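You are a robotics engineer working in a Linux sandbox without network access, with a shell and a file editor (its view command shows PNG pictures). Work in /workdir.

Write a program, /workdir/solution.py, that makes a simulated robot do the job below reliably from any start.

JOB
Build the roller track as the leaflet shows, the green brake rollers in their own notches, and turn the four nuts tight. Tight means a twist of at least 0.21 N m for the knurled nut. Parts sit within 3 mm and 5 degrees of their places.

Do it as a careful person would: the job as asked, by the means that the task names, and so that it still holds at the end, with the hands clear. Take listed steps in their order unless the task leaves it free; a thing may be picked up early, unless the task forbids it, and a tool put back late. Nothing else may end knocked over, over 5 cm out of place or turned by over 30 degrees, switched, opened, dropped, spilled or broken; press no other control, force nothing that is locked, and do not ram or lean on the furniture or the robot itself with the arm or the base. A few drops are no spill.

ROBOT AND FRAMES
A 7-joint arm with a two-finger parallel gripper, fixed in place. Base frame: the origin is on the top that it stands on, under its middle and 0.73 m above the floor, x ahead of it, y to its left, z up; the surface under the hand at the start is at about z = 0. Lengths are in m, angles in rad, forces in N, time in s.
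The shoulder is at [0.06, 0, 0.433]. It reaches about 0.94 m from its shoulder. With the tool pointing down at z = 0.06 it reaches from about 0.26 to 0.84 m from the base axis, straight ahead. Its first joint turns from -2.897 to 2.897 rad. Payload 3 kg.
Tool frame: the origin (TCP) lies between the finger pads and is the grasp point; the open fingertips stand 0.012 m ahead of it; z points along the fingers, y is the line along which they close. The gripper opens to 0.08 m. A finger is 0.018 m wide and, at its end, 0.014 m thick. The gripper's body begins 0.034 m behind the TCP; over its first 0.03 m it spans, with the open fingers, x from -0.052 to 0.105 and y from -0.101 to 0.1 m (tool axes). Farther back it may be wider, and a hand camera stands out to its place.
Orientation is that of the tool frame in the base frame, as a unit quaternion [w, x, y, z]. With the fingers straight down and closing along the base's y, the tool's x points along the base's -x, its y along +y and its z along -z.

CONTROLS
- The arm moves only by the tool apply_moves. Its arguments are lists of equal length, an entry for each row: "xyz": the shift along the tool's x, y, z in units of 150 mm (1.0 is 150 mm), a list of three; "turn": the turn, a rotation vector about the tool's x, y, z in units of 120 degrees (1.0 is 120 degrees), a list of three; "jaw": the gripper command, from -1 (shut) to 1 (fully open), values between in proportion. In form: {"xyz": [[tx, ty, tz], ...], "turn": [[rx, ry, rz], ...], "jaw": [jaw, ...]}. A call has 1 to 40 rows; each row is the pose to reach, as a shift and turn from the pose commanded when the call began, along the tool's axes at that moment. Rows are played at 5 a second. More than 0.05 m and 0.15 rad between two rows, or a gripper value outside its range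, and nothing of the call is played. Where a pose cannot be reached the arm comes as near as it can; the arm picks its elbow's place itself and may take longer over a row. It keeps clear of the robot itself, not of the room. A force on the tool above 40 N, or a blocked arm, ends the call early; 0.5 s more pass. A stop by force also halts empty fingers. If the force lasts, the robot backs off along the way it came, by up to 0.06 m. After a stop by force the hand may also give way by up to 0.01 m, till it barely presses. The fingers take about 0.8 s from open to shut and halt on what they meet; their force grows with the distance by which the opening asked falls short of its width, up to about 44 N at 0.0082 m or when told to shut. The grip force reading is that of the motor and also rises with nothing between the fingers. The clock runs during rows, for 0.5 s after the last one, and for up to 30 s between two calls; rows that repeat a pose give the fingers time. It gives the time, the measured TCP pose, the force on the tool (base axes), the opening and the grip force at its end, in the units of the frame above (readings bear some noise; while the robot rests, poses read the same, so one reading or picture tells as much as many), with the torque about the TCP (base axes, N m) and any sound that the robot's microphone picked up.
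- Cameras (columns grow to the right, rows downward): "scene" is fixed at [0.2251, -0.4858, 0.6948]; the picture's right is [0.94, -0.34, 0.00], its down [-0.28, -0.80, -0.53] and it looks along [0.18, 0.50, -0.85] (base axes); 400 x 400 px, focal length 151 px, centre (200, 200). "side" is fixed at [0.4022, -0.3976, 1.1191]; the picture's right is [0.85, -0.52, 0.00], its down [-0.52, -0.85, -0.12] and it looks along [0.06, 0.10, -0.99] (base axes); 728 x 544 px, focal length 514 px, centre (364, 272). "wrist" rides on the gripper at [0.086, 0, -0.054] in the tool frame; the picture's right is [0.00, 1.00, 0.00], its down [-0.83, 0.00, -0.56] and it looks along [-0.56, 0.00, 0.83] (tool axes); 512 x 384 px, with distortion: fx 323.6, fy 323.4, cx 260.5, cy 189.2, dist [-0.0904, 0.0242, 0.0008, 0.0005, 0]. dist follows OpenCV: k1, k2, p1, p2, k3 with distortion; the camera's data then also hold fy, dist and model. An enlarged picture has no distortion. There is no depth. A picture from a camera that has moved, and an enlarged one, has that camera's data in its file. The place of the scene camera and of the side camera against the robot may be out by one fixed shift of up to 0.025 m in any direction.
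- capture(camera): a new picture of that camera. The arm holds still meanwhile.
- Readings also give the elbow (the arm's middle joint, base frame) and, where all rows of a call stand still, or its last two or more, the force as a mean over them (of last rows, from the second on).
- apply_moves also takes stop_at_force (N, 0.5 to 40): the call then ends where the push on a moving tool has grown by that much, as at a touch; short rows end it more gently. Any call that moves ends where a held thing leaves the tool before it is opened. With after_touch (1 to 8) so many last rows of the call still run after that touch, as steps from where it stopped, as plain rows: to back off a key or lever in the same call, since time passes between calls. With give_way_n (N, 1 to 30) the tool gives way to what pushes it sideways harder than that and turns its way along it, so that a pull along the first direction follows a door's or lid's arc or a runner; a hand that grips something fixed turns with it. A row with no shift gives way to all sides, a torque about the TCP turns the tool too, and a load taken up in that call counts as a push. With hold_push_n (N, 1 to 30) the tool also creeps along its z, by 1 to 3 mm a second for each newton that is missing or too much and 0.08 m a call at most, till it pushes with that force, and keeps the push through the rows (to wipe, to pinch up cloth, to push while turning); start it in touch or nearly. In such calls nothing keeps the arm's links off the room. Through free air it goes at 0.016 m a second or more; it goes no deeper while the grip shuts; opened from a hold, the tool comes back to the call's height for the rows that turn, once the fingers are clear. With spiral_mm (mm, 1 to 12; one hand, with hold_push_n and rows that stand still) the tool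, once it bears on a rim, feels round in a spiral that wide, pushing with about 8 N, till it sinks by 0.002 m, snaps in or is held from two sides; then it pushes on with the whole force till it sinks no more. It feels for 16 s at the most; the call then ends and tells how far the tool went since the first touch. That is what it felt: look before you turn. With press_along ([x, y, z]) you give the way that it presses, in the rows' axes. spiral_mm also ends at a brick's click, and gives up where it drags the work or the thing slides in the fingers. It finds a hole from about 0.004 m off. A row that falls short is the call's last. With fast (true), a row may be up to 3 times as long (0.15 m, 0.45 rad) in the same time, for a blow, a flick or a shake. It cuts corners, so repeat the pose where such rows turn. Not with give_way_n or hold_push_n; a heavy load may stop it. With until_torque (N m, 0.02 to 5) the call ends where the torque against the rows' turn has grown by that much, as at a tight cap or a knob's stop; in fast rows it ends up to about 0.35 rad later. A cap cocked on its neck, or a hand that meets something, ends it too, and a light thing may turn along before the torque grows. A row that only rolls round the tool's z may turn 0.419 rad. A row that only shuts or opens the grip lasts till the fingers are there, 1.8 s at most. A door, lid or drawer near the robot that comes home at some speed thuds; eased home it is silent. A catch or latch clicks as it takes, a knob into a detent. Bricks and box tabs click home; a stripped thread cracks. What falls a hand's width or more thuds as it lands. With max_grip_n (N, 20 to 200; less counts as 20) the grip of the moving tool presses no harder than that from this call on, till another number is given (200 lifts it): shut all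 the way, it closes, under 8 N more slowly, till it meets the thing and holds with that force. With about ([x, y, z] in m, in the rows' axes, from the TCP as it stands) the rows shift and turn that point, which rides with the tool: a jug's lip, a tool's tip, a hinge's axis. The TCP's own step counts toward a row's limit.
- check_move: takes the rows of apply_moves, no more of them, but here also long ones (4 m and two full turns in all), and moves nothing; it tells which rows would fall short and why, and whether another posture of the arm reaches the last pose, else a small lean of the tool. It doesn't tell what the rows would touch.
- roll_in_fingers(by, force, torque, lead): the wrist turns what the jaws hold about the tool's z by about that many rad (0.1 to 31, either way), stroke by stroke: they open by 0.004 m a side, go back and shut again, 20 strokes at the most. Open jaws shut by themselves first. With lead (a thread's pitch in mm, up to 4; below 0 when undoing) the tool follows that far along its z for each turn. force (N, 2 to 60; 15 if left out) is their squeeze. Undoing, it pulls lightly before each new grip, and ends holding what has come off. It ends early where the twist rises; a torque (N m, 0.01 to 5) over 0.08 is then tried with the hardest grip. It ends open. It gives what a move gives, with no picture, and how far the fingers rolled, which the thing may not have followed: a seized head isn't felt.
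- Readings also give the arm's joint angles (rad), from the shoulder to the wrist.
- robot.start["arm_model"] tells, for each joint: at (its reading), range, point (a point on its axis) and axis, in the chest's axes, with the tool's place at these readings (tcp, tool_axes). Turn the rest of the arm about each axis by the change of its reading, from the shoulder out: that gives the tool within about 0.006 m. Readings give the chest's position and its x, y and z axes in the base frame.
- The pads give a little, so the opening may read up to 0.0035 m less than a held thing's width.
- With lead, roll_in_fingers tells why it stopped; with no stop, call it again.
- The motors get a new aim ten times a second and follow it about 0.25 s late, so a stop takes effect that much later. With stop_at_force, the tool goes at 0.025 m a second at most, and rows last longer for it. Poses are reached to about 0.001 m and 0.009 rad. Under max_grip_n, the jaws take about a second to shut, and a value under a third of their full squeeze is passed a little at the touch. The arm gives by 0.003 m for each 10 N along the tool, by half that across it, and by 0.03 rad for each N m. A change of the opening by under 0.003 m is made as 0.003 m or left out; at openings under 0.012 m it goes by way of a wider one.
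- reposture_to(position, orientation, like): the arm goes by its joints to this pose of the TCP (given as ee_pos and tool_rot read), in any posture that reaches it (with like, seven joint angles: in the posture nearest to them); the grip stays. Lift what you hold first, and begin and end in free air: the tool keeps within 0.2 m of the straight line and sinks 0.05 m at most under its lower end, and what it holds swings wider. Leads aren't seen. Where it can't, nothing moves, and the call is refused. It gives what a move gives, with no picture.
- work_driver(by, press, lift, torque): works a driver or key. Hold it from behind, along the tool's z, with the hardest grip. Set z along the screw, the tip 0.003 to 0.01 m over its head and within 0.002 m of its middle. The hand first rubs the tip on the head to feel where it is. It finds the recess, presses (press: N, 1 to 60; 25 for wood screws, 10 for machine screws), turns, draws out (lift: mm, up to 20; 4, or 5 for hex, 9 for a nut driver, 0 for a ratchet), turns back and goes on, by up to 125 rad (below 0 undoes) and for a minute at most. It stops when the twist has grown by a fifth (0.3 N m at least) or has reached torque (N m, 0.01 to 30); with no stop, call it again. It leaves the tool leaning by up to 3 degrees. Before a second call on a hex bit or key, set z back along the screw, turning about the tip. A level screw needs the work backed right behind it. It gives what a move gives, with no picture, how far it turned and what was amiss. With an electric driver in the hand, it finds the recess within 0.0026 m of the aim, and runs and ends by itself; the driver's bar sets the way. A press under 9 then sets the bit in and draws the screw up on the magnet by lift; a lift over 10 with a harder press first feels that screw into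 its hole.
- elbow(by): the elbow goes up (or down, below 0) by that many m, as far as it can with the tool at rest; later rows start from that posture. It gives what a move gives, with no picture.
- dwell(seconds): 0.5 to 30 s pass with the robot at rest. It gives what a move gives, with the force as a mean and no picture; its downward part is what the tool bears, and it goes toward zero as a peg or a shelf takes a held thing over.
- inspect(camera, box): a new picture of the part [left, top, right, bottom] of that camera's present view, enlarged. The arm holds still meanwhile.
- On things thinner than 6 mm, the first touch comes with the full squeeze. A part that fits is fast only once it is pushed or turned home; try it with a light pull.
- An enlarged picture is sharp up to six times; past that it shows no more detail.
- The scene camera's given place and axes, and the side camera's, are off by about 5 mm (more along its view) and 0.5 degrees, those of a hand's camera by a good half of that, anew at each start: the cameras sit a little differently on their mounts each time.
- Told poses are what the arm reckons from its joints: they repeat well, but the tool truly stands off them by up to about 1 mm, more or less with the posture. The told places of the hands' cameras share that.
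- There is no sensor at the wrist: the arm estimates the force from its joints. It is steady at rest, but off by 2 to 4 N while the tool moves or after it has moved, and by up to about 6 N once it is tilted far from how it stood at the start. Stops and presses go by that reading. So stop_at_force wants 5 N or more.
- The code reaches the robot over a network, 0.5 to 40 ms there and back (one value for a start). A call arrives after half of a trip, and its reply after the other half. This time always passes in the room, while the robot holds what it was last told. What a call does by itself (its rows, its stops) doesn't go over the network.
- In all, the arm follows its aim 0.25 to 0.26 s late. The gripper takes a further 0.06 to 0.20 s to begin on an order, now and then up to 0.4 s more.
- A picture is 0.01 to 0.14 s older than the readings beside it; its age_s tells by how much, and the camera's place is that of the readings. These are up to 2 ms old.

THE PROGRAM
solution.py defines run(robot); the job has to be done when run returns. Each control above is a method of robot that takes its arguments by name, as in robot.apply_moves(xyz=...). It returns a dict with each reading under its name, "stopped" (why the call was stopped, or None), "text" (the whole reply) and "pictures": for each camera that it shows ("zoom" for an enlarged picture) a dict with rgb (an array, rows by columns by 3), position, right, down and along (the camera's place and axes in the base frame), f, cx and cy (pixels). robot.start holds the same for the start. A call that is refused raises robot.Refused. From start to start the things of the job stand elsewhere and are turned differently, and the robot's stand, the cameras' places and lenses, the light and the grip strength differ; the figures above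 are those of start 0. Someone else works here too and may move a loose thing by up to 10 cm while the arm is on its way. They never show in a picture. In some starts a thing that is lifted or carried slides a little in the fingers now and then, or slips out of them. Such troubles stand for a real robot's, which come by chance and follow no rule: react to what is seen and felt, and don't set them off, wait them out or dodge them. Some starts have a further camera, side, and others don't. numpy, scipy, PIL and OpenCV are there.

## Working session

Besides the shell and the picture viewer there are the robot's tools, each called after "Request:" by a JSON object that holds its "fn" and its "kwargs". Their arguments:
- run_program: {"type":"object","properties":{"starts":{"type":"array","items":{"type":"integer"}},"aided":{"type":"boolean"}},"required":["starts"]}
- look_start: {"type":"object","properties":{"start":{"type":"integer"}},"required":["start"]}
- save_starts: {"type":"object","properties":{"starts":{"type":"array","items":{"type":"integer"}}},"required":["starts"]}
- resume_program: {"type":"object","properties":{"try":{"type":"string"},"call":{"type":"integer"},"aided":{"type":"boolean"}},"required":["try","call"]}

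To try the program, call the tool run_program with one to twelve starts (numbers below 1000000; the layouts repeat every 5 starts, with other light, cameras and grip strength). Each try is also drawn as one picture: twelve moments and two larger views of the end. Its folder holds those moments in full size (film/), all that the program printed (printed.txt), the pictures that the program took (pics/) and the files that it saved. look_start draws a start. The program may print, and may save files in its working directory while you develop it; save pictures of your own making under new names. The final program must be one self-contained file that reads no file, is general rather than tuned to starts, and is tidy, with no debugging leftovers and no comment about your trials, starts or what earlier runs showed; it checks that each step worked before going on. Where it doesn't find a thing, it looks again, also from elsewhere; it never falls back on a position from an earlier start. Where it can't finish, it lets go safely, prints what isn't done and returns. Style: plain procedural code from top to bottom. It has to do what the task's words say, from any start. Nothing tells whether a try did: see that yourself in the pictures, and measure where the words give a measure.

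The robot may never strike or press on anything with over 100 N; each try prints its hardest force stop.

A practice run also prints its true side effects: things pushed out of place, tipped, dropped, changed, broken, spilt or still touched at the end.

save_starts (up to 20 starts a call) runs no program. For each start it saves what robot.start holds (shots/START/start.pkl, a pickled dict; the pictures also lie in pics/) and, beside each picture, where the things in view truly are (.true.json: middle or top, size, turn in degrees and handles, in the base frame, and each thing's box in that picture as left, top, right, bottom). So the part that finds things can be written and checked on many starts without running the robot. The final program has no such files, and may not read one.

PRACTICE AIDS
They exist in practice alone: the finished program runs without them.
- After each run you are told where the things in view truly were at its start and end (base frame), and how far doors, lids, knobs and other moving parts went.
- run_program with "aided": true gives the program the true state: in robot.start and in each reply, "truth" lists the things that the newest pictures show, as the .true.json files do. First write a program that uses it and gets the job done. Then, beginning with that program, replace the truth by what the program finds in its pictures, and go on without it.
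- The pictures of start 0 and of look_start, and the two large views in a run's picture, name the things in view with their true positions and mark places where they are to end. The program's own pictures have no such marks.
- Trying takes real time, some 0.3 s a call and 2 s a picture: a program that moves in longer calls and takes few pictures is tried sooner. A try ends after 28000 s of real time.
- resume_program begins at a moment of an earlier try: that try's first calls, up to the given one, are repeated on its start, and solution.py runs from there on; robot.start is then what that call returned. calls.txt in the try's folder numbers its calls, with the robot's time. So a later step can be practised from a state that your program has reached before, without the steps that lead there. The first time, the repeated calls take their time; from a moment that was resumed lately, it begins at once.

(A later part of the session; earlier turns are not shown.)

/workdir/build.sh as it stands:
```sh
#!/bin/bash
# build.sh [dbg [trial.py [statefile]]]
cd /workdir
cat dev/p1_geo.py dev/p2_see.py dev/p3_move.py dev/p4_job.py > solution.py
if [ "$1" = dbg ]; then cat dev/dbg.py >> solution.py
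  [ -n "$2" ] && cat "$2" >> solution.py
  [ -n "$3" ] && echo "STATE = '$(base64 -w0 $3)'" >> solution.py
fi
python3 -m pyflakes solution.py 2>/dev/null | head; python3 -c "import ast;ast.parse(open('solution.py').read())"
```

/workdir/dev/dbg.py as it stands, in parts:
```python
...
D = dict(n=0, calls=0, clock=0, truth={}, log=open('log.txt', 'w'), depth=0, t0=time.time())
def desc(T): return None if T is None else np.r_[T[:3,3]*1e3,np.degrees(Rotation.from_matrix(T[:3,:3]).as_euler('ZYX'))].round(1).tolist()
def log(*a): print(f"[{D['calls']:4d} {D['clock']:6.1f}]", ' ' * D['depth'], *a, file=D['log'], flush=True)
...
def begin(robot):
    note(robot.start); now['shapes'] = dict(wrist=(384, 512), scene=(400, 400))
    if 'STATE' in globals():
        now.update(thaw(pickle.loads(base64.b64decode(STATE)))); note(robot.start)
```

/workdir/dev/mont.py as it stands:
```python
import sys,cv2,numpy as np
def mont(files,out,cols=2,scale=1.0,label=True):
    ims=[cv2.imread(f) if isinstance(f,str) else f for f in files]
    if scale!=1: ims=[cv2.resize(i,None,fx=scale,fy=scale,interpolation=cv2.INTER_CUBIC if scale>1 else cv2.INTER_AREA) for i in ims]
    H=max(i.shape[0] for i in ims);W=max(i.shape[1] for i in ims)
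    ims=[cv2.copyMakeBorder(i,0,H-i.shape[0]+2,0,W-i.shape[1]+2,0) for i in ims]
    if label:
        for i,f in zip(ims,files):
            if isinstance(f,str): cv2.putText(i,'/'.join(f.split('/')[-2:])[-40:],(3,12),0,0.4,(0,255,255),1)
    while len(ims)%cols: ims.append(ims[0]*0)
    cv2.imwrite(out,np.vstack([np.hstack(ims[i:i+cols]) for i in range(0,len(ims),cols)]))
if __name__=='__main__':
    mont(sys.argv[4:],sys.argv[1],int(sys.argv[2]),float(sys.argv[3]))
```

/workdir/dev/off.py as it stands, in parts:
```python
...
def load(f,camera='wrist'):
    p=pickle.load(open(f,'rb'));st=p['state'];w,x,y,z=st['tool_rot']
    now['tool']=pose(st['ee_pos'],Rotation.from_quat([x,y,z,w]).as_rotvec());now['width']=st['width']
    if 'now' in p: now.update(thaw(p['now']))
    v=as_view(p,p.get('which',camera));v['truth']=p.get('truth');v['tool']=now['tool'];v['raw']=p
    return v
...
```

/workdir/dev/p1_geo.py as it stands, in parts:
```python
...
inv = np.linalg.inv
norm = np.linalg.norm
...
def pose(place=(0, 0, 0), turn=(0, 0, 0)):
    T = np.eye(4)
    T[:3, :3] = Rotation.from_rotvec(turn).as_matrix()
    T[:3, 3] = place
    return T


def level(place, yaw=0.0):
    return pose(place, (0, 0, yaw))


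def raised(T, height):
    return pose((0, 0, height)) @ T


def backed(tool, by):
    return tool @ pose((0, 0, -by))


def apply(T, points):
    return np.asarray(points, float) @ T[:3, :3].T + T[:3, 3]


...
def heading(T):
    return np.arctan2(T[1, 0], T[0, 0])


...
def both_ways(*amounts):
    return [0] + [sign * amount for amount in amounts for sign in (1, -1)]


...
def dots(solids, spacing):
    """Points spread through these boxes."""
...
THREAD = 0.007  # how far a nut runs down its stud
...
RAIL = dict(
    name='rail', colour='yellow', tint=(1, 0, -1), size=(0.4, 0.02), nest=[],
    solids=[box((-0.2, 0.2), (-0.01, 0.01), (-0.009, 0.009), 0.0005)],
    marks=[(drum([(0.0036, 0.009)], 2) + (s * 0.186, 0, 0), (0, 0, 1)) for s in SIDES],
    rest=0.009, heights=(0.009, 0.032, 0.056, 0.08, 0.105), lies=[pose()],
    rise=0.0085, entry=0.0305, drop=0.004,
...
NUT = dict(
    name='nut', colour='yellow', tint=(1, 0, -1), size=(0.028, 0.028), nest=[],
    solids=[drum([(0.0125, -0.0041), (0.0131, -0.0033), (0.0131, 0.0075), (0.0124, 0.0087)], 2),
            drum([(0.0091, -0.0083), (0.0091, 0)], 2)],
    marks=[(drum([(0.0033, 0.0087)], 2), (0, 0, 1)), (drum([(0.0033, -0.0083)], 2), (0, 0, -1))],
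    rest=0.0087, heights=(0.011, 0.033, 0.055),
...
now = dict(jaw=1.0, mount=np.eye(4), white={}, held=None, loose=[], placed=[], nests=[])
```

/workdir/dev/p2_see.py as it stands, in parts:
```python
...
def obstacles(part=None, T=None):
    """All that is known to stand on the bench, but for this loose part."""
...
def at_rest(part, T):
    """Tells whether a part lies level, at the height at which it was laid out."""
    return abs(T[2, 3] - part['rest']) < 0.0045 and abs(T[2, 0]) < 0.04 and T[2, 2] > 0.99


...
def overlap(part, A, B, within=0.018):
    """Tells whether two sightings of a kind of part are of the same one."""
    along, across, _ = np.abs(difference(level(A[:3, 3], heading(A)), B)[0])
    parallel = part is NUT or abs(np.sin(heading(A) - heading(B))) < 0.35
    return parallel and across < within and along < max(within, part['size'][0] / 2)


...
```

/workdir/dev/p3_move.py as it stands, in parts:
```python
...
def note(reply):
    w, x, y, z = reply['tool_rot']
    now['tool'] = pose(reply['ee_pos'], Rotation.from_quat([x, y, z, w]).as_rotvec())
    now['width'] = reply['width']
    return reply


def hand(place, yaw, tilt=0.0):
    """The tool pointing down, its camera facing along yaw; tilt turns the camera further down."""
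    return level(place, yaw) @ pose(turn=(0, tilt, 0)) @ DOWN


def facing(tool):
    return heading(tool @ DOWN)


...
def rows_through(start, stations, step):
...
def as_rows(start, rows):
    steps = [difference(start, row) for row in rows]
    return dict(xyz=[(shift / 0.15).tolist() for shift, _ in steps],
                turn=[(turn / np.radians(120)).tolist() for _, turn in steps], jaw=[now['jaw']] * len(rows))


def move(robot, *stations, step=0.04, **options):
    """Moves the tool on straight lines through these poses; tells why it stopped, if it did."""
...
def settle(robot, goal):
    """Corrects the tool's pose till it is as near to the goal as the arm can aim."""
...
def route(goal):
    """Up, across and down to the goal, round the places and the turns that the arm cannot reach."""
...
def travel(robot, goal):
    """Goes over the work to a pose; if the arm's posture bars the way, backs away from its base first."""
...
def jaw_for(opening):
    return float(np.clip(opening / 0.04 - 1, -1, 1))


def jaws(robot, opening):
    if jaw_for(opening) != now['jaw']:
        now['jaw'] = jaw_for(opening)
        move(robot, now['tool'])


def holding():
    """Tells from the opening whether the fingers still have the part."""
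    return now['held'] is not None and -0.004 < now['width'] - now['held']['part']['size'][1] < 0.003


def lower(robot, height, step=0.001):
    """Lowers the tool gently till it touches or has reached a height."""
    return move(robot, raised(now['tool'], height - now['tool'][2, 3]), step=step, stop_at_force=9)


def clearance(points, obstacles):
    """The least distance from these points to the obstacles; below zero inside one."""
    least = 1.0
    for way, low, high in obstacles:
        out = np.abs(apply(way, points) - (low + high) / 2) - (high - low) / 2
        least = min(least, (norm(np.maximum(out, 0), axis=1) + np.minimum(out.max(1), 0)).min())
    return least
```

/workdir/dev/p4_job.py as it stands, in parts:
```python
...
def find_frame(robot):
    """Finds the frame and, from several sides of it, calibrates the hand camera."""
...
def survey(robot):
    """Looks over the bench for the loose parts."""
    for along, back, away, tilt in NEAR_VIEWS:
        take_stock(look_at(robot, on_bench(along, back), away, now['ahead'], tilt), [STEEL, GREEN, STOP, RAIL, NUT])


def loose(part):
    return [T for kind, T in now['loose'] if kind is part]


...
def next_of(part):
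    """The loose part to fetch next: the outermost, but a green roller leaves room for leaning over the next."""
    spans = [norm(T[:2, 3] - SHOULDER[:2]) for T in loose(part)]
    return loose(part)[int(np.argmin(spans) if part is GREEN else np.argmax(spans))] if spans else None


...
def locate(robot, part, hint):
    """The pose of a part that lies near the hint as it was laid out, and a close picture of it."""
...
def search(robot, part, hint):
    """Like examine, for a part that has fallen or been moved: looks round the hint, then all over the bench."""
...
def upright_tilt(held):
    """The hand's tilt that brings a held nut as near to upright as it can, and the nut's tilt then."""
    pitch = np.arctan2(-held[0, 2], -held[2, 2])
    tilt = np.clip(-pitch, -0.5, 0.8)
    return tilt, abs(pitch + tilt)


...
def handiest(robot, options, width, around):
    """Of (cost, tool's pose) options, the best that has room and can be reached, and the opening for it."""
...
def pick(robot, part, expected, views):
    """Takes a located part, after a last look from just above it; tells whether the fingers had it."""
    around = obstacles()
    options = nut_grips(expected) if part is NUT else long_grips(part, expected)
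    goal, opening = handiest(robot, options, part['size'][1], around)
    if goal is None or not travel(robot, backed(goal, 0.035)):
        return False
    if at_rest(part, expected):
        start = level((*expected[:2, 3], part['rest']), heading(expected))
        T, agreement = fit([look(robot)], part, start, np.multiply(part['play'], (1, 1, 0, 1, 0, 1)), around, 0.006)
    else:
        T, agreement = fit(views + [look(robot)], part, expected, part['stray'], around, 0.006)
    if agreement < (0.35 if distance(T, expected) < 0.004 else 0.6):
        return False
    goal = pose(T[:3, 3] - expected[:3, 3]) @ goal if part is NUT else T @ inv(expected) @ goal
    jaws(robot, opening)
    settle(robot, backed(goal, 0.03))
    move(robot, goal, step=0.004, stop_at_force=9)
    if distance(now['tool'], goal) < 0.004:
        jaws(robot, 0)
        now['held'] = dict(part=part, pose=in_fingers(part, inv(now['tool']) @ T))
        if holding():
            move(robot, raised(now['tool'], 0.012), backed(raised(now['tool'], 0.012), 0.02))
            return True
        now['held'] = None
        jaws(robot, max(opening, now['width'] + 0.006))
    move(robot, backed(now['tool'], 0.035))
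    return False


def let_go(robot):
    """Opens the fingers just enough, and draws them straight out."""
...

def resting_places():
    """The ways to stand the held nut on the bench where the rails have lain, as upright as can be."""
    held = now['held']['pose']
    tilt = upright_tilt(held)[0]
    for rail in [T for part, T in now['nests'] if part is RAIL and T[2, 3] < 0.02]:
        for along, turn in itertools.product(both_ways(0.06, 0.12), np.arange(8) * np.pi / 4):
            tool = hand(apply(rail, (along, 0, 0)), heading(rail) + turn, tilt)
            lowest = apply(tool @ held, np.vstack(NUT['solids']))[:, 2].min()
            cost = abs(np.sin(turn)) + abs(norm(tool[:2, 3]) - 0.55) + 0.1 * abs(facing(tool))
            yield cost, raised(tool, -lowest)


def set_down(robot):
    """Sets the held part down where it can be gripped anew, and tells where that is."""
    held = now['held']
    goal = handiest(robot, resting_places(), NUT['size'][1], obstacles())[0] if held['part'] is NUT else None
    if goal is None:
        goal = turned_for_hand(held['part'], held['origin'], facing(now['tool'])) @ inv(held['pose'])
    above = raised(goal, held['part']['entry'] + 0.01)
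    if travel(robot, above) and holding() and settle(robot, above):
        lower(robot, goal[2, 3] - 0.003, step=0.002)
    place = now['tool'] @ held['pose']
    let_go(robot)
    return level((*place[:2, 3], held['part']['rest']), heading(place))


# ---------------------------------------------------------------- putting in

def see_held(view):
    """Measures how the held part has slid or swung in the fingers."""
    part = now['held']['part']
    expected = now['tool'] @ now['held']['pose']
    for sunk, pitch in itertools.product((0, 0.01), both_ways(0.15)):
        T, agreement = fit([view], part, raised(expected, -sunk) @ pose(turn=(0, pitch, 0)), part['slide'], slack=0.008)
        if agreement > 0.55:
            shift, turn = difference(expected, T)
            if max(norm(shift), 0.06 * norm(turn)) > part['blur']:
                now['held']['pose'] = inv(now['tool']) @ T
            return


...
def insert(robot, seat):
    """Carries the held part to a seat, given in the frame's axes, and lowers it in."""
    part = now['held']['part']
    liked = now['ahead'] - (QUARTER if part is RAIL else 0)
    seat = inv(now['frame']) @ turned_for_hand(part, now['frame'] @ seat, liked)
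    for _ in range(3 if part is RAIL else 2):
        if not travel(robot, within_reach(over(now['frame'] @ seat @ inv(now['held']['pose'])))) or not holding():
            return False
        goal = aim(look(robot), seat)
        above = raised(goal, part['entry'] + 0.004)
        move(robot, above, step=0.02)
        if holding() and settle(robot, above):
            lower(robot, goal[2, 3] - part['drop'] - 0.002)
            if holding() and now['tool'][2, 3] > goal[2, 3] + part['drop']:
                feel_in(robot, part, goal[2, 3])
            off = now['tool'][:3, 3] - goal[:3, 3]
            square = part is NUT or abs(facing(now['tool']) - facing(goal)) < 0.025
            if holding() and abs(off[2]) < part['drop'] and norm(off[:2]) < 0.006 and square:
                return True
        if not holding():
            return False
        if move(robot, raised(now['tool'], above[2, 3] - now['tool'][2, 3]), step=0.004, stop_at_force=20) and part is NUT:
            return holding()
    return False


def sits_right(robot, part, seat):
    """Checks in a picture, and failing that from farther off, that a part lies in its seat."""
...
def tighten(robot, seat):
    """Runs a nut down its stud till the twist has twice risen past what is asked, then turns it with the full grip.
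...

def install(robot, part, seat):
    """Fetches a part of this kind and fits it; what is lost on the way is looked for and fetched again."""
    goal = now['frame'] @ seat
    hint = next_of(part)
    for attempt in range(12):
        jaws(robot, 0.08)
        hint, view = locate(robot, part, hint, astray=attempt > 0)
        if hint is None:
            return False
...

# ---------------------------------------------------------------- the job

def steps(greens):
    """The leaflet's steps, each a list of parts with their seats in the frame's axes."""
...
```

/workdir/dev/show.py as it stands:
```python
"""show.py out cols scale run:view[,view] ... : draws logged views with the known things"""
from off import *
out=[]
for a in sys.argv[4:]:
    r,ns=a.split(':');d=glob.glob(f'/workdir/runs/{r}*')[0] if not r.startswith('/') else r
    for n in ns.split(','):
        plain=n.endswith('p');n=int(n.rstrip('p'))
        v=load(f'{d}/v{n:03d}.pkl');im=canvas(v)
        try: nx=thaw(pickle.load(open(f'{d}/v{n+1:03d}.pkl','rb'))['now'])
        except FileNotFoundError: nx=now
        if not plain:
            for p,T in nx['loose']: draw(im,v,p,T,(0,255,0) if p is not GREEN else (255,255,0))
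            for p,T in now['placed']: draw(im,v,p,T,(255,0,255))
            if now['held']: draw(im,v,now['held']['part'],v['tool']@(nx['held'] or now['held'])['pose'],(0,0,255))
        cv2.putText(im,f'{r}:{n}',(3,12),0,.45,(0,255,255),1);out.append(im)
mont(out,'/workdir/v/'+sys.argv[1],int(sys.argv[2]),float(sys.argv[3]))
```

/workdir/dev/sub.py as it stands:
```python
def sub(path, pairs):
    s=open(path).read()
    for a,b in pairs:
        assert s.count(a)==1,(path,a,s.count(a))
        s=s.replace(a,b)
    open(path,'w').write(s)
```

Request:
{"fn": "run_program", "kwargs": {"starts": [0], "aided": true}}

```text
start 0: the program ran to its end; ended at 196 s after 188 calls; force stops 0; side effects: none; picture: runs/037_start0/film.png
truly, at the start (base frame, m): steel roller middle [0.213, -0.208, 0.026], turned 0.0 degrees; steel roller middle [0.783, -0.208, 0.026], turned 0.0 degrees; steel roller middle [0.121, -0.208, 0.026], turned 0.0 degrees; green brake roller middle [0.829, -0.208, 0.026], turned 0.0 degrees; steel roller middle [0.737, -0.208, 0.026], turned 0.0 degrees; steel roller middle [0.075, -0.208, 0.026], turned 0.0 degrees; green brake roller middle [0.875, -0.208, 0.026], turned 0.0 degrees; steel roller middle [0.167, -0.208, 0.026], turned 0.0 degrees; end stop middle [-0.045, -0.25, 0.038], turned 0.0 degrees; guide rail middle [0.331, -0.405, 0.009], turned 6.0 degrees; guide rail middle [0.637, -0.343, 0.009], turned -1.0 degrees; knurled nut middle [-0.02, -0.379, 0.009], turned -91.0 degrees; knurled nut middle [0.08, -0.354, 0.009], turned -57.0 degrees; knurled nut middle [0.024, -0.289, 0.009], turned -117.0 degrees; knurled nut middle [0.006, -0.226, 0.009], turned -89.0 degrees; track leaflet middle [0.439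, 0.022, 0.133], turned -1.0 degrees
truly, at the end (base frame, m): steel roller middle [0.213, -0.208, 0.026], turned 0.0 degrees; steel roller middle [0.783, -0.208, 0.026], turned 0.0 degrees; steel roller middle [0.121, -0.208, 0.026], turned 0.0 degrees; green brake roller middle [0.829, -0.208, 0.026], turned 0.0 degrees; steel roller middle [0.737, -0.208, 0.026], turned 0.0 degrees; steel roller middle [0.075, -0.208, 0.026], turned 0.0 degrees; green brake roller middle [0.875, -0.208, 0.026], turned 0.0 degrees; steel roller middle [0.167, -0.208, 0.026], turned 0.0 degrees; end stop middle [-0.045, -0.25, 0.038], turned 0.0 degrees; guide rail middle [0.334, -0.409, 0.009], turned 2.0 degrees; guide rail middle [0.637, -0.343, 0.009], turned -1.0 degrees; knurled nut middle [-0.02, -0.379, 0.009], turned -91.0 degrees; knurled nut middle [0.08, -0.354, 0.009], turned -57.0 degrees; knurled nut middle [0.024, -0.289, 0.009], turned -117.0 degrees; knurled nut middle [0.006, -0.226, 0.009], turned -89.0 degrees
(0.004, 0.0015) 0.0195 6.2 5.2 1.4 15 [([0.333, -0.413, 0.01], 5.0, 90)]
(0.004, 0.0015) 0.0175 5.4 0.3 0.5 20 [([0.333, -0.406, 0.009], 5.0, 0)]
(0.0025, 0.0015) 0.0196 4.4 0.2 1.2 25 [([0.335, -0.415, 0.01], 5.0, 90)]
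(0.0025, 0.0015) 0.0177 3.6 0.3 1.2 30 [([0.334, -0.407, 0.009], 6.0, 0)]
(0.006, 0.0015) 0.0196 4.0 7.5 0.0 35 [([0.334, -0.42, 0.01], 2.0, 90)]
(0.006, 0.0015) 0.0175 4.3 8.8 -0.6 40 [([0.333, -0.41, 0.009], 3.0, 0)]
(0.004, 0.003) 0.0196 8.3 1.5 1.6 45 [([0.334, -0.416, 0.01], 2.0, 90)]
(0.004, 0.003) 0.0175 5.1 -0.5 0.9 50 [([0.334, -0.409, 0.009], 2.0, 0)]
clock 195.7 calls 188 views 50 real 179 j5 (1.285, 29)
```

```bash
cd /workdir
grep -h -A12 "handiest" runs/03[03]_*/log.txt | grep -o " w 0.01[6-9][0-9]*" | sort | uniq -c
cd dev; python3 - <<'EOF'
from sub import sub
s=open('p4_job.py').read()
a=s.index('def resting_places():'); b=s.index('# ---------------------------------------------------------------- putting in')
s=s[:a]+'''def resting_places():
    """The ways to set the held part down: into an empty nest, or upright on the free bench where the rails lay."""
    part, held = now['held']['part'], now['held']['pose']
    body, around = dots(part['solids'], 0.01), obstacles()
    turns = np.arange(0, 2 * np.pi, np.pi / 4 if part is NUT else np.pi)
    for kind, T in now['nests'] + now['loose']:
        T, usable = level((*T[:2, 3], kind['rest']), heading(T)), at_rest(kind, T)
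        if usable and part['nest'] and kind['size'] == part['size'] and not any(overlap(part, T, U) for U in loose(kind)):
            yield from ((0, T @ level((0, 0, 0), turn) @ inv(held)) for turn in turns)
        if usable and kind is RAIL:
            for along, across, turn in itertools.product(both_ways(0.06, 0.12), both_ways(0.025, 0.05), turns):
                tool = hand(apply(T, (along, across, 0)), heading(T) + turn, upright_tilt(held)[0])
                tool = raised(tool, -apply(tool @ held, np.vstack(part['solids']))[:, 2].min())
                if clearance(apply(tool @ held, body), around) > 0.03:
                    yield 1 + abs(np.sin(turn)) + abs(norm(tool[:2, 3]) - 0.55) + 4 * abs(across), tool


def set_down(robot):
    """Sets the held part down where it can be gripped anew, and tells where it is left."""
    part = now['held']['part']
    goal = handiest(robot, resting_places(), part['size'][1], obstacles())[0]
    if goal is None:
        goal = raised(now['tool'], -now['tool'][2, 3])
    elif travel(robot, raised(goal, part['entry'] + 0.01)) and holding():
        settle(robot, raised(goal, part['entry'] + 0.01))
    if holding():
        lower(robot, goal[2, 3] - 0.003, step=0.002)
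    place = now['tool'] @ now['held']['pose']
    let_go(robot)
    return place


def roll_over(robot):
    """Rolls the rail under the hand over one edge, with a fingertip pressed on its top near that edge."""
    jaws(robot, 0.045)
    edge = level((*now['tool'][:2, 3], 0), facing(now['tool'])) @ pose((0, 0.009, 0))
    tips = [apply(edge @ pose(turn=(-turn, 0, 0)), (0, -0.0035, 0.02)) for turn in np.linspace(0, 1.2, 13)]
    arc = [hand(tip, heading(edge)) @ pose((0, -now['width'] / 2, -0.01)) for tip in tips]
    if settle(robot, raised(arc[0], 0.008)):
        move(robot, *arc, step=0.002)
    jaws(robot, 0.06)
    move(robot, raised(now['tool'], 0.04), step=0.015)


'''+s[b:]
a=s.index('def install(robot'); b=s.index('# ---------------------------------------------------------------- the job')
s=s[:a]+'''def find(robot, part, lost):
    """The pose of the part to fetch, and pictures of it: the one that was lost at a place, or else the next."""
    found, views = search(robot, part, lost) if lost is not None else (None, None)
    hint = next_of(part) if found is None else None
    if hint is not None:
        found, views = locate(robot, part, hint)
    if found is None and lost is None:
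        found, views = search(robot, part, now['frame'] if hint is None else hint)
    return found, views


def install(robot, part, seat):
    """Fetches a part of this kind and fits it; what is lost on the way is looked for and fetched again."""
    goal, lost = now['frame'] @ seat, None
    for _ in range(12):
        now['held'] = None
        jaws(robot, 0.08)
        lost, views = find(robot, part, lost)
        if lost is None:
            return False
        now['nests'].append((part, lost))
        if not pick(robot, part, lost, views):
            continue
        on_side = part is RAIL and now['width'] < 0.0187
        steep = part is NUT and now['held']['pose'][2, 2] > -0.98
        if on_side or steep or not insert(robot, raised(seat, THREAD if part is NUT else 0)):
            lost = set_down(robot) if holding() else now['tool'] @ now['held']['pose']
            if on_side and lost[2, 3] < 0.013:
                roll_over(robot)
            continue
        lost = goal
        if part is NUT:
            there, tight = tighten(robot, seat)
            if there:
                seated = sits_right(robot, part, seat)
                now['placed'].append((part, goal))
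                return tight and seated
        else:
            let_go(robot)
            if sits_right(robot, part, seat):
                now['placed'].append((part, goal))
                return True
    return False


'''+s[b:]
open('p4_job.py','w').write(s)
sub('p4_job.py',[
('''            move(robot, raised(now['tool'], 0.012), backed(raised(now['tool'], 0.012), 0.02))
            return True
        now['held'] = None
        jaws(robot, max(opening, now['width'] + 0.006))
''','''            move(robot, raised(now['tool'], 0.012), backed(raised(now['tool'], 0.012), 0.02))
        if holding():
            return True
        now['held'] = None
        jaws(robot, max(opening, now['width'] + 0.006))
'''),
('''"""Takes a located part, after a last look from just above it; tells whether the fingers had it."""''','''"""Takes a located part, after a last look from just above it; tells whether the fingers have it."""'''),
('''        move(robot, above, step=0.02)
        if holding() and settle(robot, above):''','''        if not move(robot, above, step=0.005, stop_at_force=15) and settle(robot, above):'''),
])
EOF
grep -n "held pitch\|held \[" ../runs/033_start29/log.txt | tail -12 | cut -c1-200
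```

```text
     12  w 0.0176
      4  w 0.0191
      3  w 0.0192
      3  w 0.0193
      5  w 0.0195
     22  w 0.0197
      3  w 0.0198
      7  w 0.0199
567:[ 374  546.8]     held [474.9, -123.8, 97.6, -0.2, 0.2, 0.1] in [36.5, 0.2, -15.3, 0.0, -0.1, -0.0]
577:[ 379  568.8]     held [472.7, -124.1, 79.8, 0.3, -0.0, -0.0] in [36.5, 0.1, -15.4, -0.2, 0.2, -0.0]
584:[ 383  576.5]     held [474.3, -123.7, 97.3, -0.0, -0.0, -0.1] in [36.5, 0.2, -15.6, -0.1, 0.3, 0.0]
595:[ 389  598.8]     held [475.5, -121.8, 80.2, 0.1, 0.1, -0.1] in [36.5, 0.3, -15.7, 0.0, 0.7, 0.0]
602:[ 393  606.5]     held [474.5, -124.6, 94.7, -0.2, 1.9, 0.0] in [36.5, 0.2, -18.0, -0.1, 2.3, -0.0]
614:[ 400  629.4]     held [472.2, -126.4, 80.4, -0.6, 0.0, -0.1] in [36.5, 0.3, -17.4, 0.1, 2.7, 0.0]
650:[ 423  664.1]     held [475.3, -123.8, 98.9, -0.1, 0.9, -0.1] in [35.3, 0.2, -14.9, 0.0, 0.9, 0.0]
661:[ 429  672.4]     held [474.0, -124.4, 66.4, -0.2, 4.4, 0.3] in [35.3, 0.1, -17.2, -0.1, 5.3, -0.0]
668:[ 433  680.8]     held [474.8, -124.9, 97.9, -0.6, 1.2, 0.0] in [35.2, 0.2, -17.9, -0.1, 6.3, -0.0]
677:[ 437  687.6]     held [473.9, -123.8, 67.0, 0.0, 4.5, -0.2] in [35.1, 0.1, -19.6, -0.2, 10.3, -0.0]
684:[ 441  695.7]     held [475.1, -124.0, 98.5, -0.2, 1.4, -0.1] in [34.9, 0.2, -20.2, -0.1, 11.4, -0.0]
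693:[ 445  702.9]     held [474.9, -124.3, 68.1, 0.0, 4.6, -0.1] in [34.5, 0.2, -22.2, -0.1, 15.8, 0.0]
```

```bash
cd /workdir/dev; python3 - <<'EOF'
from sub import sub
sub('p4_job.py',[("now['width'] < 0.0187","now['width'] < 0.0184"),("itertools.product((0, 0.01), both_ways(0.15))","itertools.product((0, 0.01), both_ways(0.15, 0.3))")])
EOF
cat > t_d.py <<'EOF'
# drop test: lets the part go once per install, at a random row of the carry
MAXBAD = 1000
DROP = dict(armed=False, kinds=globals().get('KINDS', ('steel roller', 'green roller', 'rail', 'nut', 'end stop')))
_travel = travel
def travel(robot, goal):
    if DROP['armed'] and now['held'] is not None and D['stack'][-1] == 'insert':
        DROP['armed'] = False
        rows = rows_through(now['tool'], route(goal), 0.04)
        k = int(min(len(rows) - 1, DROP['rng'].integers(0, 8) if DROP['rng'].random() < .7 else DROP['rng'].integers(0, len(rows))))
        rows = rows[:k + 2]
        kw = as_rows(now['tool'], rows)
        kw['jaw'] = [-1 if i < k else jaw_for(now['width'] + 0.01) for i in range(len(rows))]
        note(robot.apply_moves(**kw))
        move(robot, now['tool'], now['tool'], now['tool'])
        log('TESTDROP', k, desc(rows[k]))
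        DROP['last'] = (D['calls'], [int(v) for v in desc(rows[k])[:3]])
        if not holding(): return False
    return _travel(robot, goal)
def nearest_truth(T):
    t = min(D['truth'], key=lambda t: norm(np.array(t['centre']) - T[:3, 3]))
    return t['name'][:5], (np.array(t['centre']) * 1e3).astype(int).tolist(), int(t['yaw']), t.get('tilt'), ((np.array(t['centre']) - T[:3, 3]) * 1e3).round().astype(int).tolist()
_search = search
def search(robot, part, hint):
    found, views = _search(robot, part, hint)
    log('FOUND', None if found is None else (desc(found), nearest_truth(found)))
    DROP['found'].append(None if found is None else nearest_truth(found)[1:])
    return found, views
SHOW = ()
def trial(robot):
    begin(robot)
    DROP['rng'] = np.random.default_rng(int(robot.start['pictures']['wrist']['rgb'].sum()) % 100000)
    if 'STATE' not in globals(): find_frame(robot); survey(robot)
    todo = sum(steps([1, 4]), [])[len(now['placed']):]
    for part, seat in todo:
        if part['name'] == globals().get('UPTO'): break
        DROP.update(armed=part['name'] in DROP['kinds'], found=[], last=None)
        ok = install(robot, part, seat)
        if DROP['last'] or not ok: log('RESULT', part['name'], ok, DROP['last'], DROP['found'])
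        if not ok: print('FAILED', part['name'], DROP['last'], D['calls']); break
EOF
cd ..; (echo "UPTO='end stop'"; cat dev/t_d.py) > dev/t_x.py; ./build.sh dbg dev/t_x.py
```

```text
(no output)
```

Request:
{"fn": "run_program", "kwargs": {"starts": [1,2,3,4], "aided": true}}

```text
start 1: the program ran to its end; ended at 414 s after 110 calls; force stops 0; side effects: none; picture: runs/038_start1/film.png
truly, at the start (base frame, m): steel roller middle [0.213, -0.208, 0.026], turned 0.0 degrees; steel roller middle [0.783, -0.208, 0.026], turned 0.0 degrees; steel roller middle [0.121, -0.208, 0.026], turned 0.0 degrees; green brake roller middle [0.829, -0.208, 0.026], turned 0.0 degrees; steel roller middle [0.737, -0.208, 0.026], turned 0.0 degrees; steel roller middle [0.075, -0.208, 0.026], turned 0.0 degrees; green brake roller middle [0.875, -0.208, 0.026], turned 0.0 degrees; steel roller middle [0.167, -0.208, 0.026], turned 0.0 degrees; end stop middle [-0.045, -0.25, 0.038], turned 0.0 degrees; guide rail middle [0.377, -0.415, 0.009], turned 1.0 degrees; guide rail middle [0.644, -0.357, 0.009], turned 5.0 degrees; knurled nut middle [0.155, -0.348, 0.009], turned -115.0 degrees; knurled nut middle [0.067, -0.37, 0.009], turned -63.0 degrees; knurled nut middle [0.021, -0.286, 0.009], turned -83.0 degrees; knurled nut middle [-0.002, -0.151, 0.009], turned -66.0 degrees; track leaflet middle [0.419, 0.027, 0.133], turned -5.0 degrees
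truly, at the end (base frame, m): steel roller middle [0.213, -0.208, 0.026], turned 0.0 degrees; steel roller middle [0.706, -0.2, 0.013], turned 1.0 degrees; steel roller middle [0.121, -0.208, 0.026], turned 0.0 degrees; green brake roller middle [0.828, -0.208, 0.026], turned 0.0 degrees; steel roller middle [0.736, -0.208, 0.026], turned 0.0 degrees; steel roller middle [0.075, -0.208, 0.026], turned 0.0 degrees; green brake roller middle [0.875, -0.208, 0.026], turned 0.0 degrees; steel roller middle [0.167, -0.208, 0.026], turned 0.0 degrees; end stop middle [-0.045, -0.25, 0.038], turned 0.0 degrees; guide rail middle [0.377, -0.415, 0.009], turned 1.0 degrees; guide rail middle [0.644, -0.357, 0.009], turned 5.0 degrees; knurled nut middle [0.155, -0.348, 0.009], turned -115.0 degrees; knurled nut middle [0.067, -0.37, 0.009], turned -63.0 degrees; knurled nut middle [0.021, -0.286, 0.009], turned -83.0 degrees; knurled nut middle [-0.002, -0.151, 0.009], turned -66.0 degrees; track leaflet middle [0.419, 0.027, 0.133], turned -5.0 degrees
FAILED steel roller (31, [715, -208, 112]) 110
clock 414.4 calls 110 views 51 real 699 j5 (0.696, 12)

start 2: the program ran to its end; ended at 528 s after 141 calls; force stops 0; side effects: none; picture: runs/038_start2/film.png
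truly, at the start (base frame, m): steel roller middle [0.213, -0.208, 0.026], turned 0.0 degrees; steel roller middle [0.783, -0.208, 0.026], turned 0.0 degrees; steel roller middle [0.121, -0.208, 0.026], turned 0.0 degrees; green brake roller middle [0.829, -0.208, 0.026], turned 0.0 degrees; steel roller middle [0.737, -0.208, 0.026], turned 0.0 degrees; steel roller middle [0.075, -0.208, 0.026], turned 0.0 degrees; green brake roller middle [0.875, -0.208, 0.026], turned 0.0 degrees; steel roller middle [0.167, -0.208, 0.026], turned 0.0 degrees; end stop middle [-0.045, -0.25, 0.038], turned 0.0 degrees; guide rail middle [0.256, -0.392, 0.009], turned 13.0 degrees; guide rail middle [0.726, -0.342, 0.009], turned -2.0 degrees; knurled nut middle [0.018, -0.32, 0.009], turned -85.0 degrees; knurled nut middle [0.015, -0.374, 0.009], turned -110.0 degrees; knurled nut middle [0.015, -0.255, 0.009], turned -73.0 degrees; knurled nut middle [0.011, -0.156, 0.009], turned -111.0 degrees; track leaflet middle [0.572, 0.057, 0.133], turned -5.0 degrees
truly, at the end (base frame, m): steel roller middle [0.213, -0.208, 0.026], turned 0.0 degrees; steel roller middle [0.706, -0.199, 0.013], turned 1.0 degrees; steel roller middle [0.121, -0.208, 0.026], turned 0.0 degrees; green brake roller middle [0.829, -0.208, 0.026], turned 0.0 degrees; steel roller middle [0.738, -0.208, 0.026], turned 0.0 degrees; steel roller middle [0.075, -0.208, 0.026], turned 0.0 degrees; green brake roller middle [0.875, -0.208, 0.026], turned 0.0 degrees; steel roller middle [0.167, -0.208, 0.026], turned 0.0 degrees; end stop middle [-0.045, -0.25, 0.038], turned 0.0 degrees; guide rail middle [0.256, -0.392, 0.009], turned 13.0 degrees; guide rail middle [0.726, -0.342, 0.009], turned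 -2.0 degrees; knurled nut middle [0.018, -0.32, 0.009], turned -85.0 degrees; knurled nut middle [0.015, -0.374, 0.009], turned -110.0 degrees; knurled nut middle [0.015, -0.255, 0.009], turned -73.0 degrees; knurled nut middle [0.011, -0.156, 0.009], turned -111.0 degrees; track leaflet middle [0.572, 0.057, 0.133], turned -5.0 degrees
FAILED steel roller (32, [682, -208, 112]) 141
clock 527.8 calls 141 views 66 real 829 j5 (1.084, 124)

start 3: the program ran to its end; ended at 594 s after 456 calls; force stops 0; side effects: none; picture: runs/038_start3/film.png
truly, at the start (base frame, m): steel roller middle [0.213, -0.208, 0.026], turned 0.0 degrees; steel roller middle [0.783, -0.208, 0.026], turned 0.0 degrees; steel roller middle [0.121, -0.208, 0.026], turned 0.0 degrees; green brake roller middle [0.829, -0.208, 0.026], turned 0.0 degrees; steel roller middle [0.737, -0.208, 0.026], turned 0.0 degrees; steel roller middle [0.075, -0.208, 0.026], turned 0.0 degrees; green brake roller middle [0.875, -0.208, 0.026], turned 0.0 degrees; steel roller middle [0.167, -0.208, 0.026], turned 0.0 degrees; end stop middle [-0.045, -0.25, 0.038], turned 0.0 degrees; guide rail middle [0.254, -0.381, 0.009], turned 9.0 degrees; guide rail middle [0.689, -0.389, 0.009], turned 13.0 degrees; knurled nut middle [0.02, -0.406, 0.009], turned -85.0 degrees; knurled nut middle [-0.005, -0.29, 0.009], turned -92.0 degrees; knurled nut middle [0.023, -0.207, 0.009], turned -111.0 degrees; knurled nut middle [0.009, -0.142, 0.009], turned -52.0 degrees; track leaflet middle [0.399, 0.074, 0.133], turned 8.0 degrees
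truly, at the end (base frame, m): steel roller middle [0.398, -0.204, 0.036], turned 0.0 degrees; steel roller middle [0.315, -0.204, 0.036], turned 0.0 degrees; steel roller middle [0.525, -0.205, 0.036], turned 180.0 degrees; green brake roller middle [0.44, -0.207, 0.037], turned 180.0 degrees; steel roller middle [0.356, -0.204, 0.036], turned 180.0 degrees; steel roller middle [0.609, -0.204, 0.036], turned 0.0 degrees; green brake roller middle [0.566, -0.204, 0.036], turned 0.0 degrees; steel roller middle [0.482, -0.205, 0.037], turned 180.0 degrees; end stop middle [-0.045, -0.25, 0.038], turned 0.0 degrees; guide rail middle [0.254, -0.381, 0.009], turned 9.0 degrees; guide rail middle [0.689, -0.389, 0.009], turned 13.0 degrees; knurled nut middle [0.02, -0.406, 0.009], turned -85.0 degrees; knurled nut middle [-0.005, -0.29, 0.009], turned -92.0 degrees; knurled nut middle [0.023, -0.207, 0.009], turned -111.0 degrees; knurled nut middle [0.009, -0.142, 0.009], turned -52.0 degrees; track leaflet middle [0.399, 0.074, 0.133], turned 8.0 degrees
clock 593.5 calls 456 views 83 real 881 j5 (1.154, 254)

start 4: the program ran to its end; ended at 485 s after 177 calls; force stops 0; side effects: none; picture: runs/038_start4/film.png
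truly, at the start (base frame, m): steel roller middle [0.213, -0.208, 0.026], turned 0.0 degrees; steel roller middle [0.783, -0.208, 0.026], turned 0.0 degrees; steel roller middle [0.121, -0.208, 0.026], turned 0.0 degrees; green brake roller middle [0.829, -0.208, 0.026], turned 0.0 degrees; steel roller middle [0.737, -0.208, 0.026], turned 0.0 degrees; steel roller middle [0.075, -0.208, 0.026], turned 0.0 degrees; green brake roller middle [0.875, -0.208, 0.026], turned 0.0 degrees; steel roller middle [0.167, -0.208, 0.026], turned 0.0 degrees; end stop middle [-0.045, -0.25, 0.038], turned 0.0 degrees; guide rail middle [0.321, -0.403, 0.009], turned 2.0 degrees; guide rail middle [0.726, -0.335, 0.009], turned 4.0 degrees; knurled nut middle [0.011, -0.324, 0.009], turned -121.0 degrees; knurled nut middle [0.101, -0.341, 0.009], turned -99.0 degrees; knurled nut middle [0.024, -0.266, 0.009], turned -79.0 degrees; knurled nut middle [0.008, -0.17, 0.009], turned -89.0 degrees; track leaflet middle [0.53, 0.041, 0.133], turned -9.0 degrees
truly, at the end (base frame, m): steel roller middle [0.336, -0.207, 0.051], turned 0.0 degrees; steel roller middle [0.314, -0.204, 0.036], turned 0.0 degrees; steel roller middle [0.121, -0.208, 0.026], turned 0.0 degrees; green brake roller middle [0.829, -0.208, 0.026], turned 0.0 degrees; steel roller middle [0.358, -0.205, 0.036], turned 180.0 degrees; steel roller middle [0.075, -0.208, 0.026], turned 0.0 degrees; green brake roller middle [0.875, -0.208, 0.026], turned 0.0 degrees; steel roller middle [0.167, -0.208, 0.026], turned 0.0 degrees; end stop middle [-0.045, -0.25, 0.038], turned 0.0 degrees; guide rail middle [0.321, -0.403, 0.009], turned 2.0 degrees; guide rail middle [0.726, -0.335, 0.009], turned 4.0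 degrees; knurled nut middle [0.011, -0.324, 0.009], turned -121.0 degrees; knurled nut middle [0.101, -0.341, 0.009], turned -99.0 degrees; knurled nut middle [0.024, -0.266, 0.009], turned -79.0 degrees; knurled nut middle [0.008, -0.17, 0.009], turned -89.0 degrees; track leaflet middle [0.53, 0.041, 0.133], turned -9.0 degrees
FAILED steel roller (104, [307, -207, 112]) 177
clock 484.5 calls 177 views 63 real 746 j5 (1.948, 100)
```

```bash
cd /workdir; grep -h RESULT runs/038_*/log.txt | cut -c1-220; ./lg 038_start1 30 70 150 | grep -v "^\[[ 0-9.]*\] \. " | head -50
```

```text
[ 110  414.4]  RESULT steel roller False (31, [715, -208, 112]) [([706, -200, 13], 1, 46, [-5, -3, -1]), ([706, -200, 13], 1, 46, [-2, -1, 5]), ([706, -200, 13], 1, 46, [-2, -1, 4]), ([706, -200, 13], 1, 46, [-1, 1, 1]),
[ 141  527.8]  RESULT steel roller False (32, [682, -208, 112]) [([706, -199, 13], 1, 15, [-2, 2, 2]), ([706, -199, 13], 1, 15, [-2, 1, 3]), ([706, -199, 13], 1, 15, [-2, 0, 4]), ([706, -199, 13], 1, 15, [-2, 1, 4]), ([7
[  59  102.3]  RESULT steel roller True (34, [615, -205, 112]) [([628, -207, 49], 1, 0, [0, 0, 0])]
[  94  168.1]  RESULT steel roller True (71, [631, -205, 112]) [([632, -205, 35], -140, 106, [1, 0, 0])]
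[ 148  296.1]  RESULT steel roller True (107, [337, -205, 112]) [([336, -204, 50], 0, 76, [0, 1, 3]), ([336, -204, 50], 0, 76, [1, -3, 5]), ([336, -204, 50], 0, 76, [1, -3, 5]), ([336, -204, 50], 0, 76, [0, 5, -5])]
[ 185  348.1]  RESULT green roller True (161, [794, -207, 112]) [([782, -209, 26], 180, 180, [0, 0, 0])]
[ 220  403.1]  RESULT steel roller True (197, [184, -229, 112]) [([212, -227, 30], -164, 128, [0, 0, -1])]
[ 257  465.6]  RESULT steel roller True (233, [140, -240, 112]) [([130, -228, 32], 28, 68, [1, 0, -1])]
[ 418  525.5]  RESULT green roller True (329, [831, -206, 112]) [([875, -207, 26], 0, 45, [-1, -1, 1])]
[ 456  593.5]  RESULT steel roller True (430, [274, -209, 112]) [([243, -208, 13], -180, 104, [2, 0, 4])]
[  55   99.1]  RESULT steel roller True (31, [782, -209, 86]) [([782, -208, 26], 0, 0, [0, 1, 0])]
[  90  161.6]  RESULT steel roller True (67, [460, -206, 112]) [([521, -206, 43], 2, 45, [0, 1, 0])]
[ 177  484.5]  RESULT steel roller False (104, [307, -207, 112]) [([336, -207, 51], 0, 31, [1, -2, 6]), ([336, -207, 51], 0, 31, [1, -2, 6]), ([336, -207, 51], 0, 31, [0, -3, 6]), ([336, -207, 51], 0, 31, [-1, 1, 0]), ([
[ 31 55.9] TESTDROP 3 [715.8,-208.6,112.0,-90.1,-0.1,179.9]
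[ 31 55.9] <- insert False
[ 32 57.2] search (,steel roller,[682.8,-208.5,109.1,90.3,-0.2,0.2])
[ 34 59.3] view 13 wrist
[ 34 59.3] detect_astray ((view13),steel roller,[682.8,-208.5,36.0,0.0,0.0,0.0],1.5,0.35)
[ 34 59.3] <- detect_astray ([709.2,-219.8,46.9,88.8,4.7,-0.1],[687.1,-158.3,29.5,88.4,-22.7,0.6])
[ 34 59.3] examine (,steel roller,[709.2,-219.8,46.9,88.8,4.7,-0.1])
[ 36 68.0] view 14 wrist
[ 38 70.0] view 15 wrist
[ 38 70.0] detect_astray ((view14,view15),steel roller,[709.2,-219.8,46.9,88.8,4.7,-0.1],0.0905,0.45)
[ 38 70.0] <- detect_astray ([710.8,-197.5,13.8,88.4,-7.0,0.1])
[ 38 70.0] <- examine ([710.8,-197.5,13.8,88.4,-7.0,0.1],(view14,view15))
[ 38 70.0] <- search ([710.8,-197.5,13.8,88.4,-7.0,0.1],(view14,view15))
[ 38 70.0] FOUND ([710.8,-197.5,13.8,88.4,-7.0,0.1],('steel',[706,-200,13],1,46,[-5,-3,-1]))
[ 38 70.0] pick (,steel roller,[710.8,-197.5,13.8,88.4,-7.0,0.1],(view14,view15))
[ 38 70.0] handiest False None
[ 38 70.0] <- pick False
[ 38 70.0] search (,steel roller,[710.8,-197.5,13.8,88.4,-7.0,0.1])
[ 40 81.3] view 16 wrist
[ 40 81.3] detect_astray ((view16),steel roller,[710.8,-197.5,36.0,0.0,0.0,0.0],1.5,0.35)
[ 40 81.3] <- detect_astray ([711.8,-216.9,41.2,89.6,5.4,-0.1])
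[ 40 81.3] examine (,steel roller,[711.8,-216.9,41.2,89.6,5.4,-0.1])
[ 42 91.3] view 17 wrist
[ 44 93.3] view 18 wrist
[ 44 93.3] detect_astray ((view17,view18),steel roller,[711.8,-216.9,41.2,89.6,5.4,-0.1],0.0905,0.45)
[ 44 93.3] <- detect_astray ([708.3,-199.1,7.6,91.2,0.2,0.0])
[ 44 93.3] <- examine ([708.3,-199.1,7.6,91.2,0.2,0.0],(view17,view18))
[ 44 93.3] <- search ([708.3,-199.1,7.6,91.2,0.2,0.0],(view17,view18))
[ 44 93.3] FOUND ([708.3,-199.1,7.6,91.2,0.2,0.0],('steel',[706,-200,13],1,46,[-2,-1,5]))
[ 44 93.3] pick (,steel roller,[708.3,-199.1,7.6,91.2,0.2,0.0],(view17,view18))
[ 44 93.3] handiest False None
[ 44 93.3] <- pick False
[ 44 93.3] search (,steel roller,[708.3,-199.1,7.6,91.2,0.2,0.0])
[ 46 114.0] view 19 wrist
[ 46 114.0] detect_astray ((view19),steel roller,[708.3,-199.1,36.0,0.0,0.0,0.0],1.5,0.35)
[ 46 114.0] <- detect_astray ([711.6,-217.2,44.2,89.3,4.8,-0.1])
[ 46 114.0] examine (,steel roller,[711.6,-217.2,44.2,89.3,4.8,-0.1])
[ 48 124.6] view 20 wrist
[ 50 126.5] view 21 wrist
[ 50 126.5] detect_astray ((view20,view21),steel roller,[711.6,-217.2,44.2,89.3,4.8,-0.1],0.0905,0.45)
[ 50 126.5] <- detect_astray ()
[ 50 126.5] <- examine (None,None)
[ 52 135.0] view 22 wrist
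[ 52 135.0] detect_astray ((view22),steel roller,[708.3,-199.1,36.0,0.0,0.0,0.0],1.5,0.35)
[ 52 135.0] <- detect_astray ([712.4,-198.6,19.5,87.0,5.4,0.2])
[ 52 135.0] examine (,steel roller,[712.4,-198.6,19.5,87.0,5.4,0.2])
[ 54 147.4] view 23 wrist
[ 56 149.3] view 24 wrist
[ 56 149.3] detect_astray ((view23,view24),steel roller,[712.4,-198.6,19.5,87.0,5.4,0.2],0.0905,0.45)
[ 56 149.3] <- detect_astray ([707.9,-199.4,8.9,91.7,-1.0,-0.0])
```

```bash
cd /workdir; ./lg 038_start4 104 135 150 | grep -v "^\[[ 0-9.]*\] \. " | grep "view \|FOUND\|handiest\|fit\|pick" | head -24; cd dev; python3 show.py a.png 3 0.9 038_start1:13p,14p,15p 038_start4:27p,28p,29p
```

```text
[ 107 181.5] view 29 wrist
[ 109 189.3] view 30 wrist
[ 111 191.2] view 31 wrist
[ 111 191.2] FOUND ([335.3,-205.0,45.3,88.1,-1.7,0.0],('steel',[336,-207,51],0,31,[1,-2,6]))
[ 111 191.2] pick (,steel roller,[335.3,-205.0,45.3,88.1,-1.7,0.0],(view30,view31))
[ 111 191.2] handiest False None
[ 111 191.2] <- pick False
[ 113 213.4] view 32 wrist
[ 115 222.0] view 33 wrist
[ 117 223.9] view 34 wrist
[ 117 223.9] FOUND ([335.4,-204.7,45.5,88.5,-2.4,0.0],('steel',[336,-207,51],0,31,[1,-2,6]))
[ 117 223.9] pick (,steel roller,[335.4,-204.7,45.5,88.5,-2.4,0.0],(view33,view34))
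[ 117 223.9] handiest False None
[ 117 223.9] <- pick False
[ 119 238.5] view 35 wrist
[ 121 248.0] view 36 wrist
[ 123 249.9] view 37 wrist
[ 123 249.9] FOUND ([335.5,-204.4,44.9,88.2,-2.0,0.0],('steel',[336,-207,51],0,31,[0,-3,6]))
[ 123 249.9] pick (,steel roller,[335.5,-204.4,44.9,88.2,-2.0,0.0],(view36,view37))
[ 123 249.9] handiest False None
[ 123 249.9] <- pick False
[ 125 270.2] view 38 wrist
[ 127 276.0] view 39 wrist
[ 129 277.9] view 40 wrist
```

View /workdir/v/a.png

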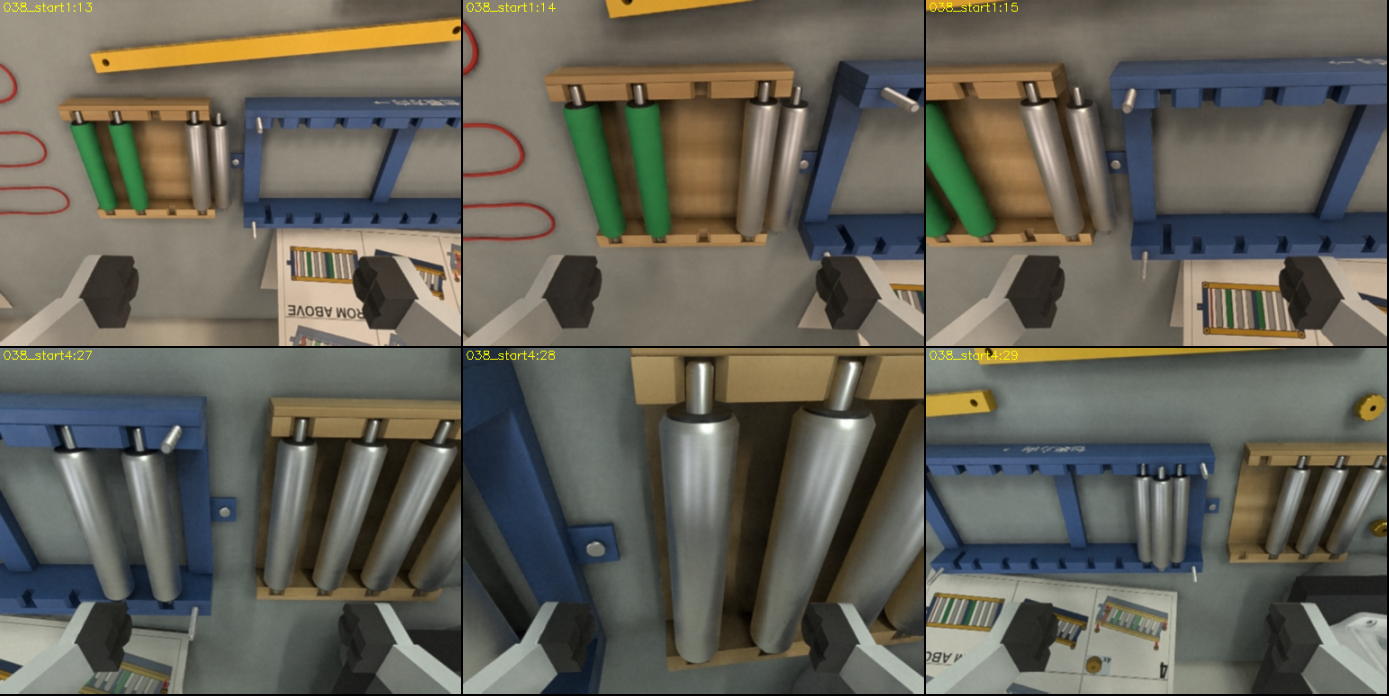

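```bash
cd /workdir/dev; grep -n "blocks(\|for way, low, high\|low - 0.002" p*.py | cut -c1-170; cat > o20.py <<'EOF'
from off import *
import re
# collects the examine view pairs of the drop tests with the truth
cases=[]
for d in sorted(sum([glob.glob(f'/workdir/runs/{r}_*') for r in sys.argv[1:]],[])):
    L=open(d+'/log.txt').read().split('\n');seen=set()
    for i,l in enumerate(L):
        m=re.search(r'detect_astray \(\(view(\d+), view(\d+)\), ([a-z ]+), (\[.*?\])',l)
        if m:
            cases.append((d,int(m[1]),int(m[2]),m[3],eval(m[4])))
pickle.dump(cases,open('exam.pkl','wb'));print(len(cases))
EOF
python3 o20.py 038; python3 -c "
import pickle
p=pickle.load(open('/workdir/runs/038_start4/v031.pkl','rb'));print(p['truth'][0])"
```

```text
p1_geo.py:91:def blocks(T, solids):
p2_see.py:14:    fingers = [(way, low - 0.002, high + 0.002) for way, low, high in blocks(now['tool'], finger_solids(now['width']))]
p2_see.py:118:    for way, low, high in obstacles:
p2_see.py:339:    return blocks(bench() @ pose((0, 0.125, 0), (-0.49, 0, 0)), [box((-0.33, 0.33), (0, 0.2), (0, 0.31))])
p2_see.py:346:    found = blocks(now['frame'], FRAME['solids'] + studs) + leaflet()
p2_see.py:348:        found += blocks(U, kind['solids'])
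p2_see.py:351:            found += blocks(level((*U[:2, 3], kind['rest']), heading(U)), kind['nest'])
p3_move.py:159:    for way, low, high in obstacles:
p4_job.py:195:    around = around + blocks(np.eye(4), STAND)
p4_job.py:314:    in_front = obstacles()[len(FRAME['solids']):] + blocks(now['tool'] @ held['pose'], held['part']['solids'])
57
{'name': 'steel roller', 'centre': [0.336, -0.207, 0.051], 'size': [0.026, 0.162, 0.026], 'yaw': 0.0, 'tilt': 31, 'foot_top_z': [0.033, 0.068]}
```

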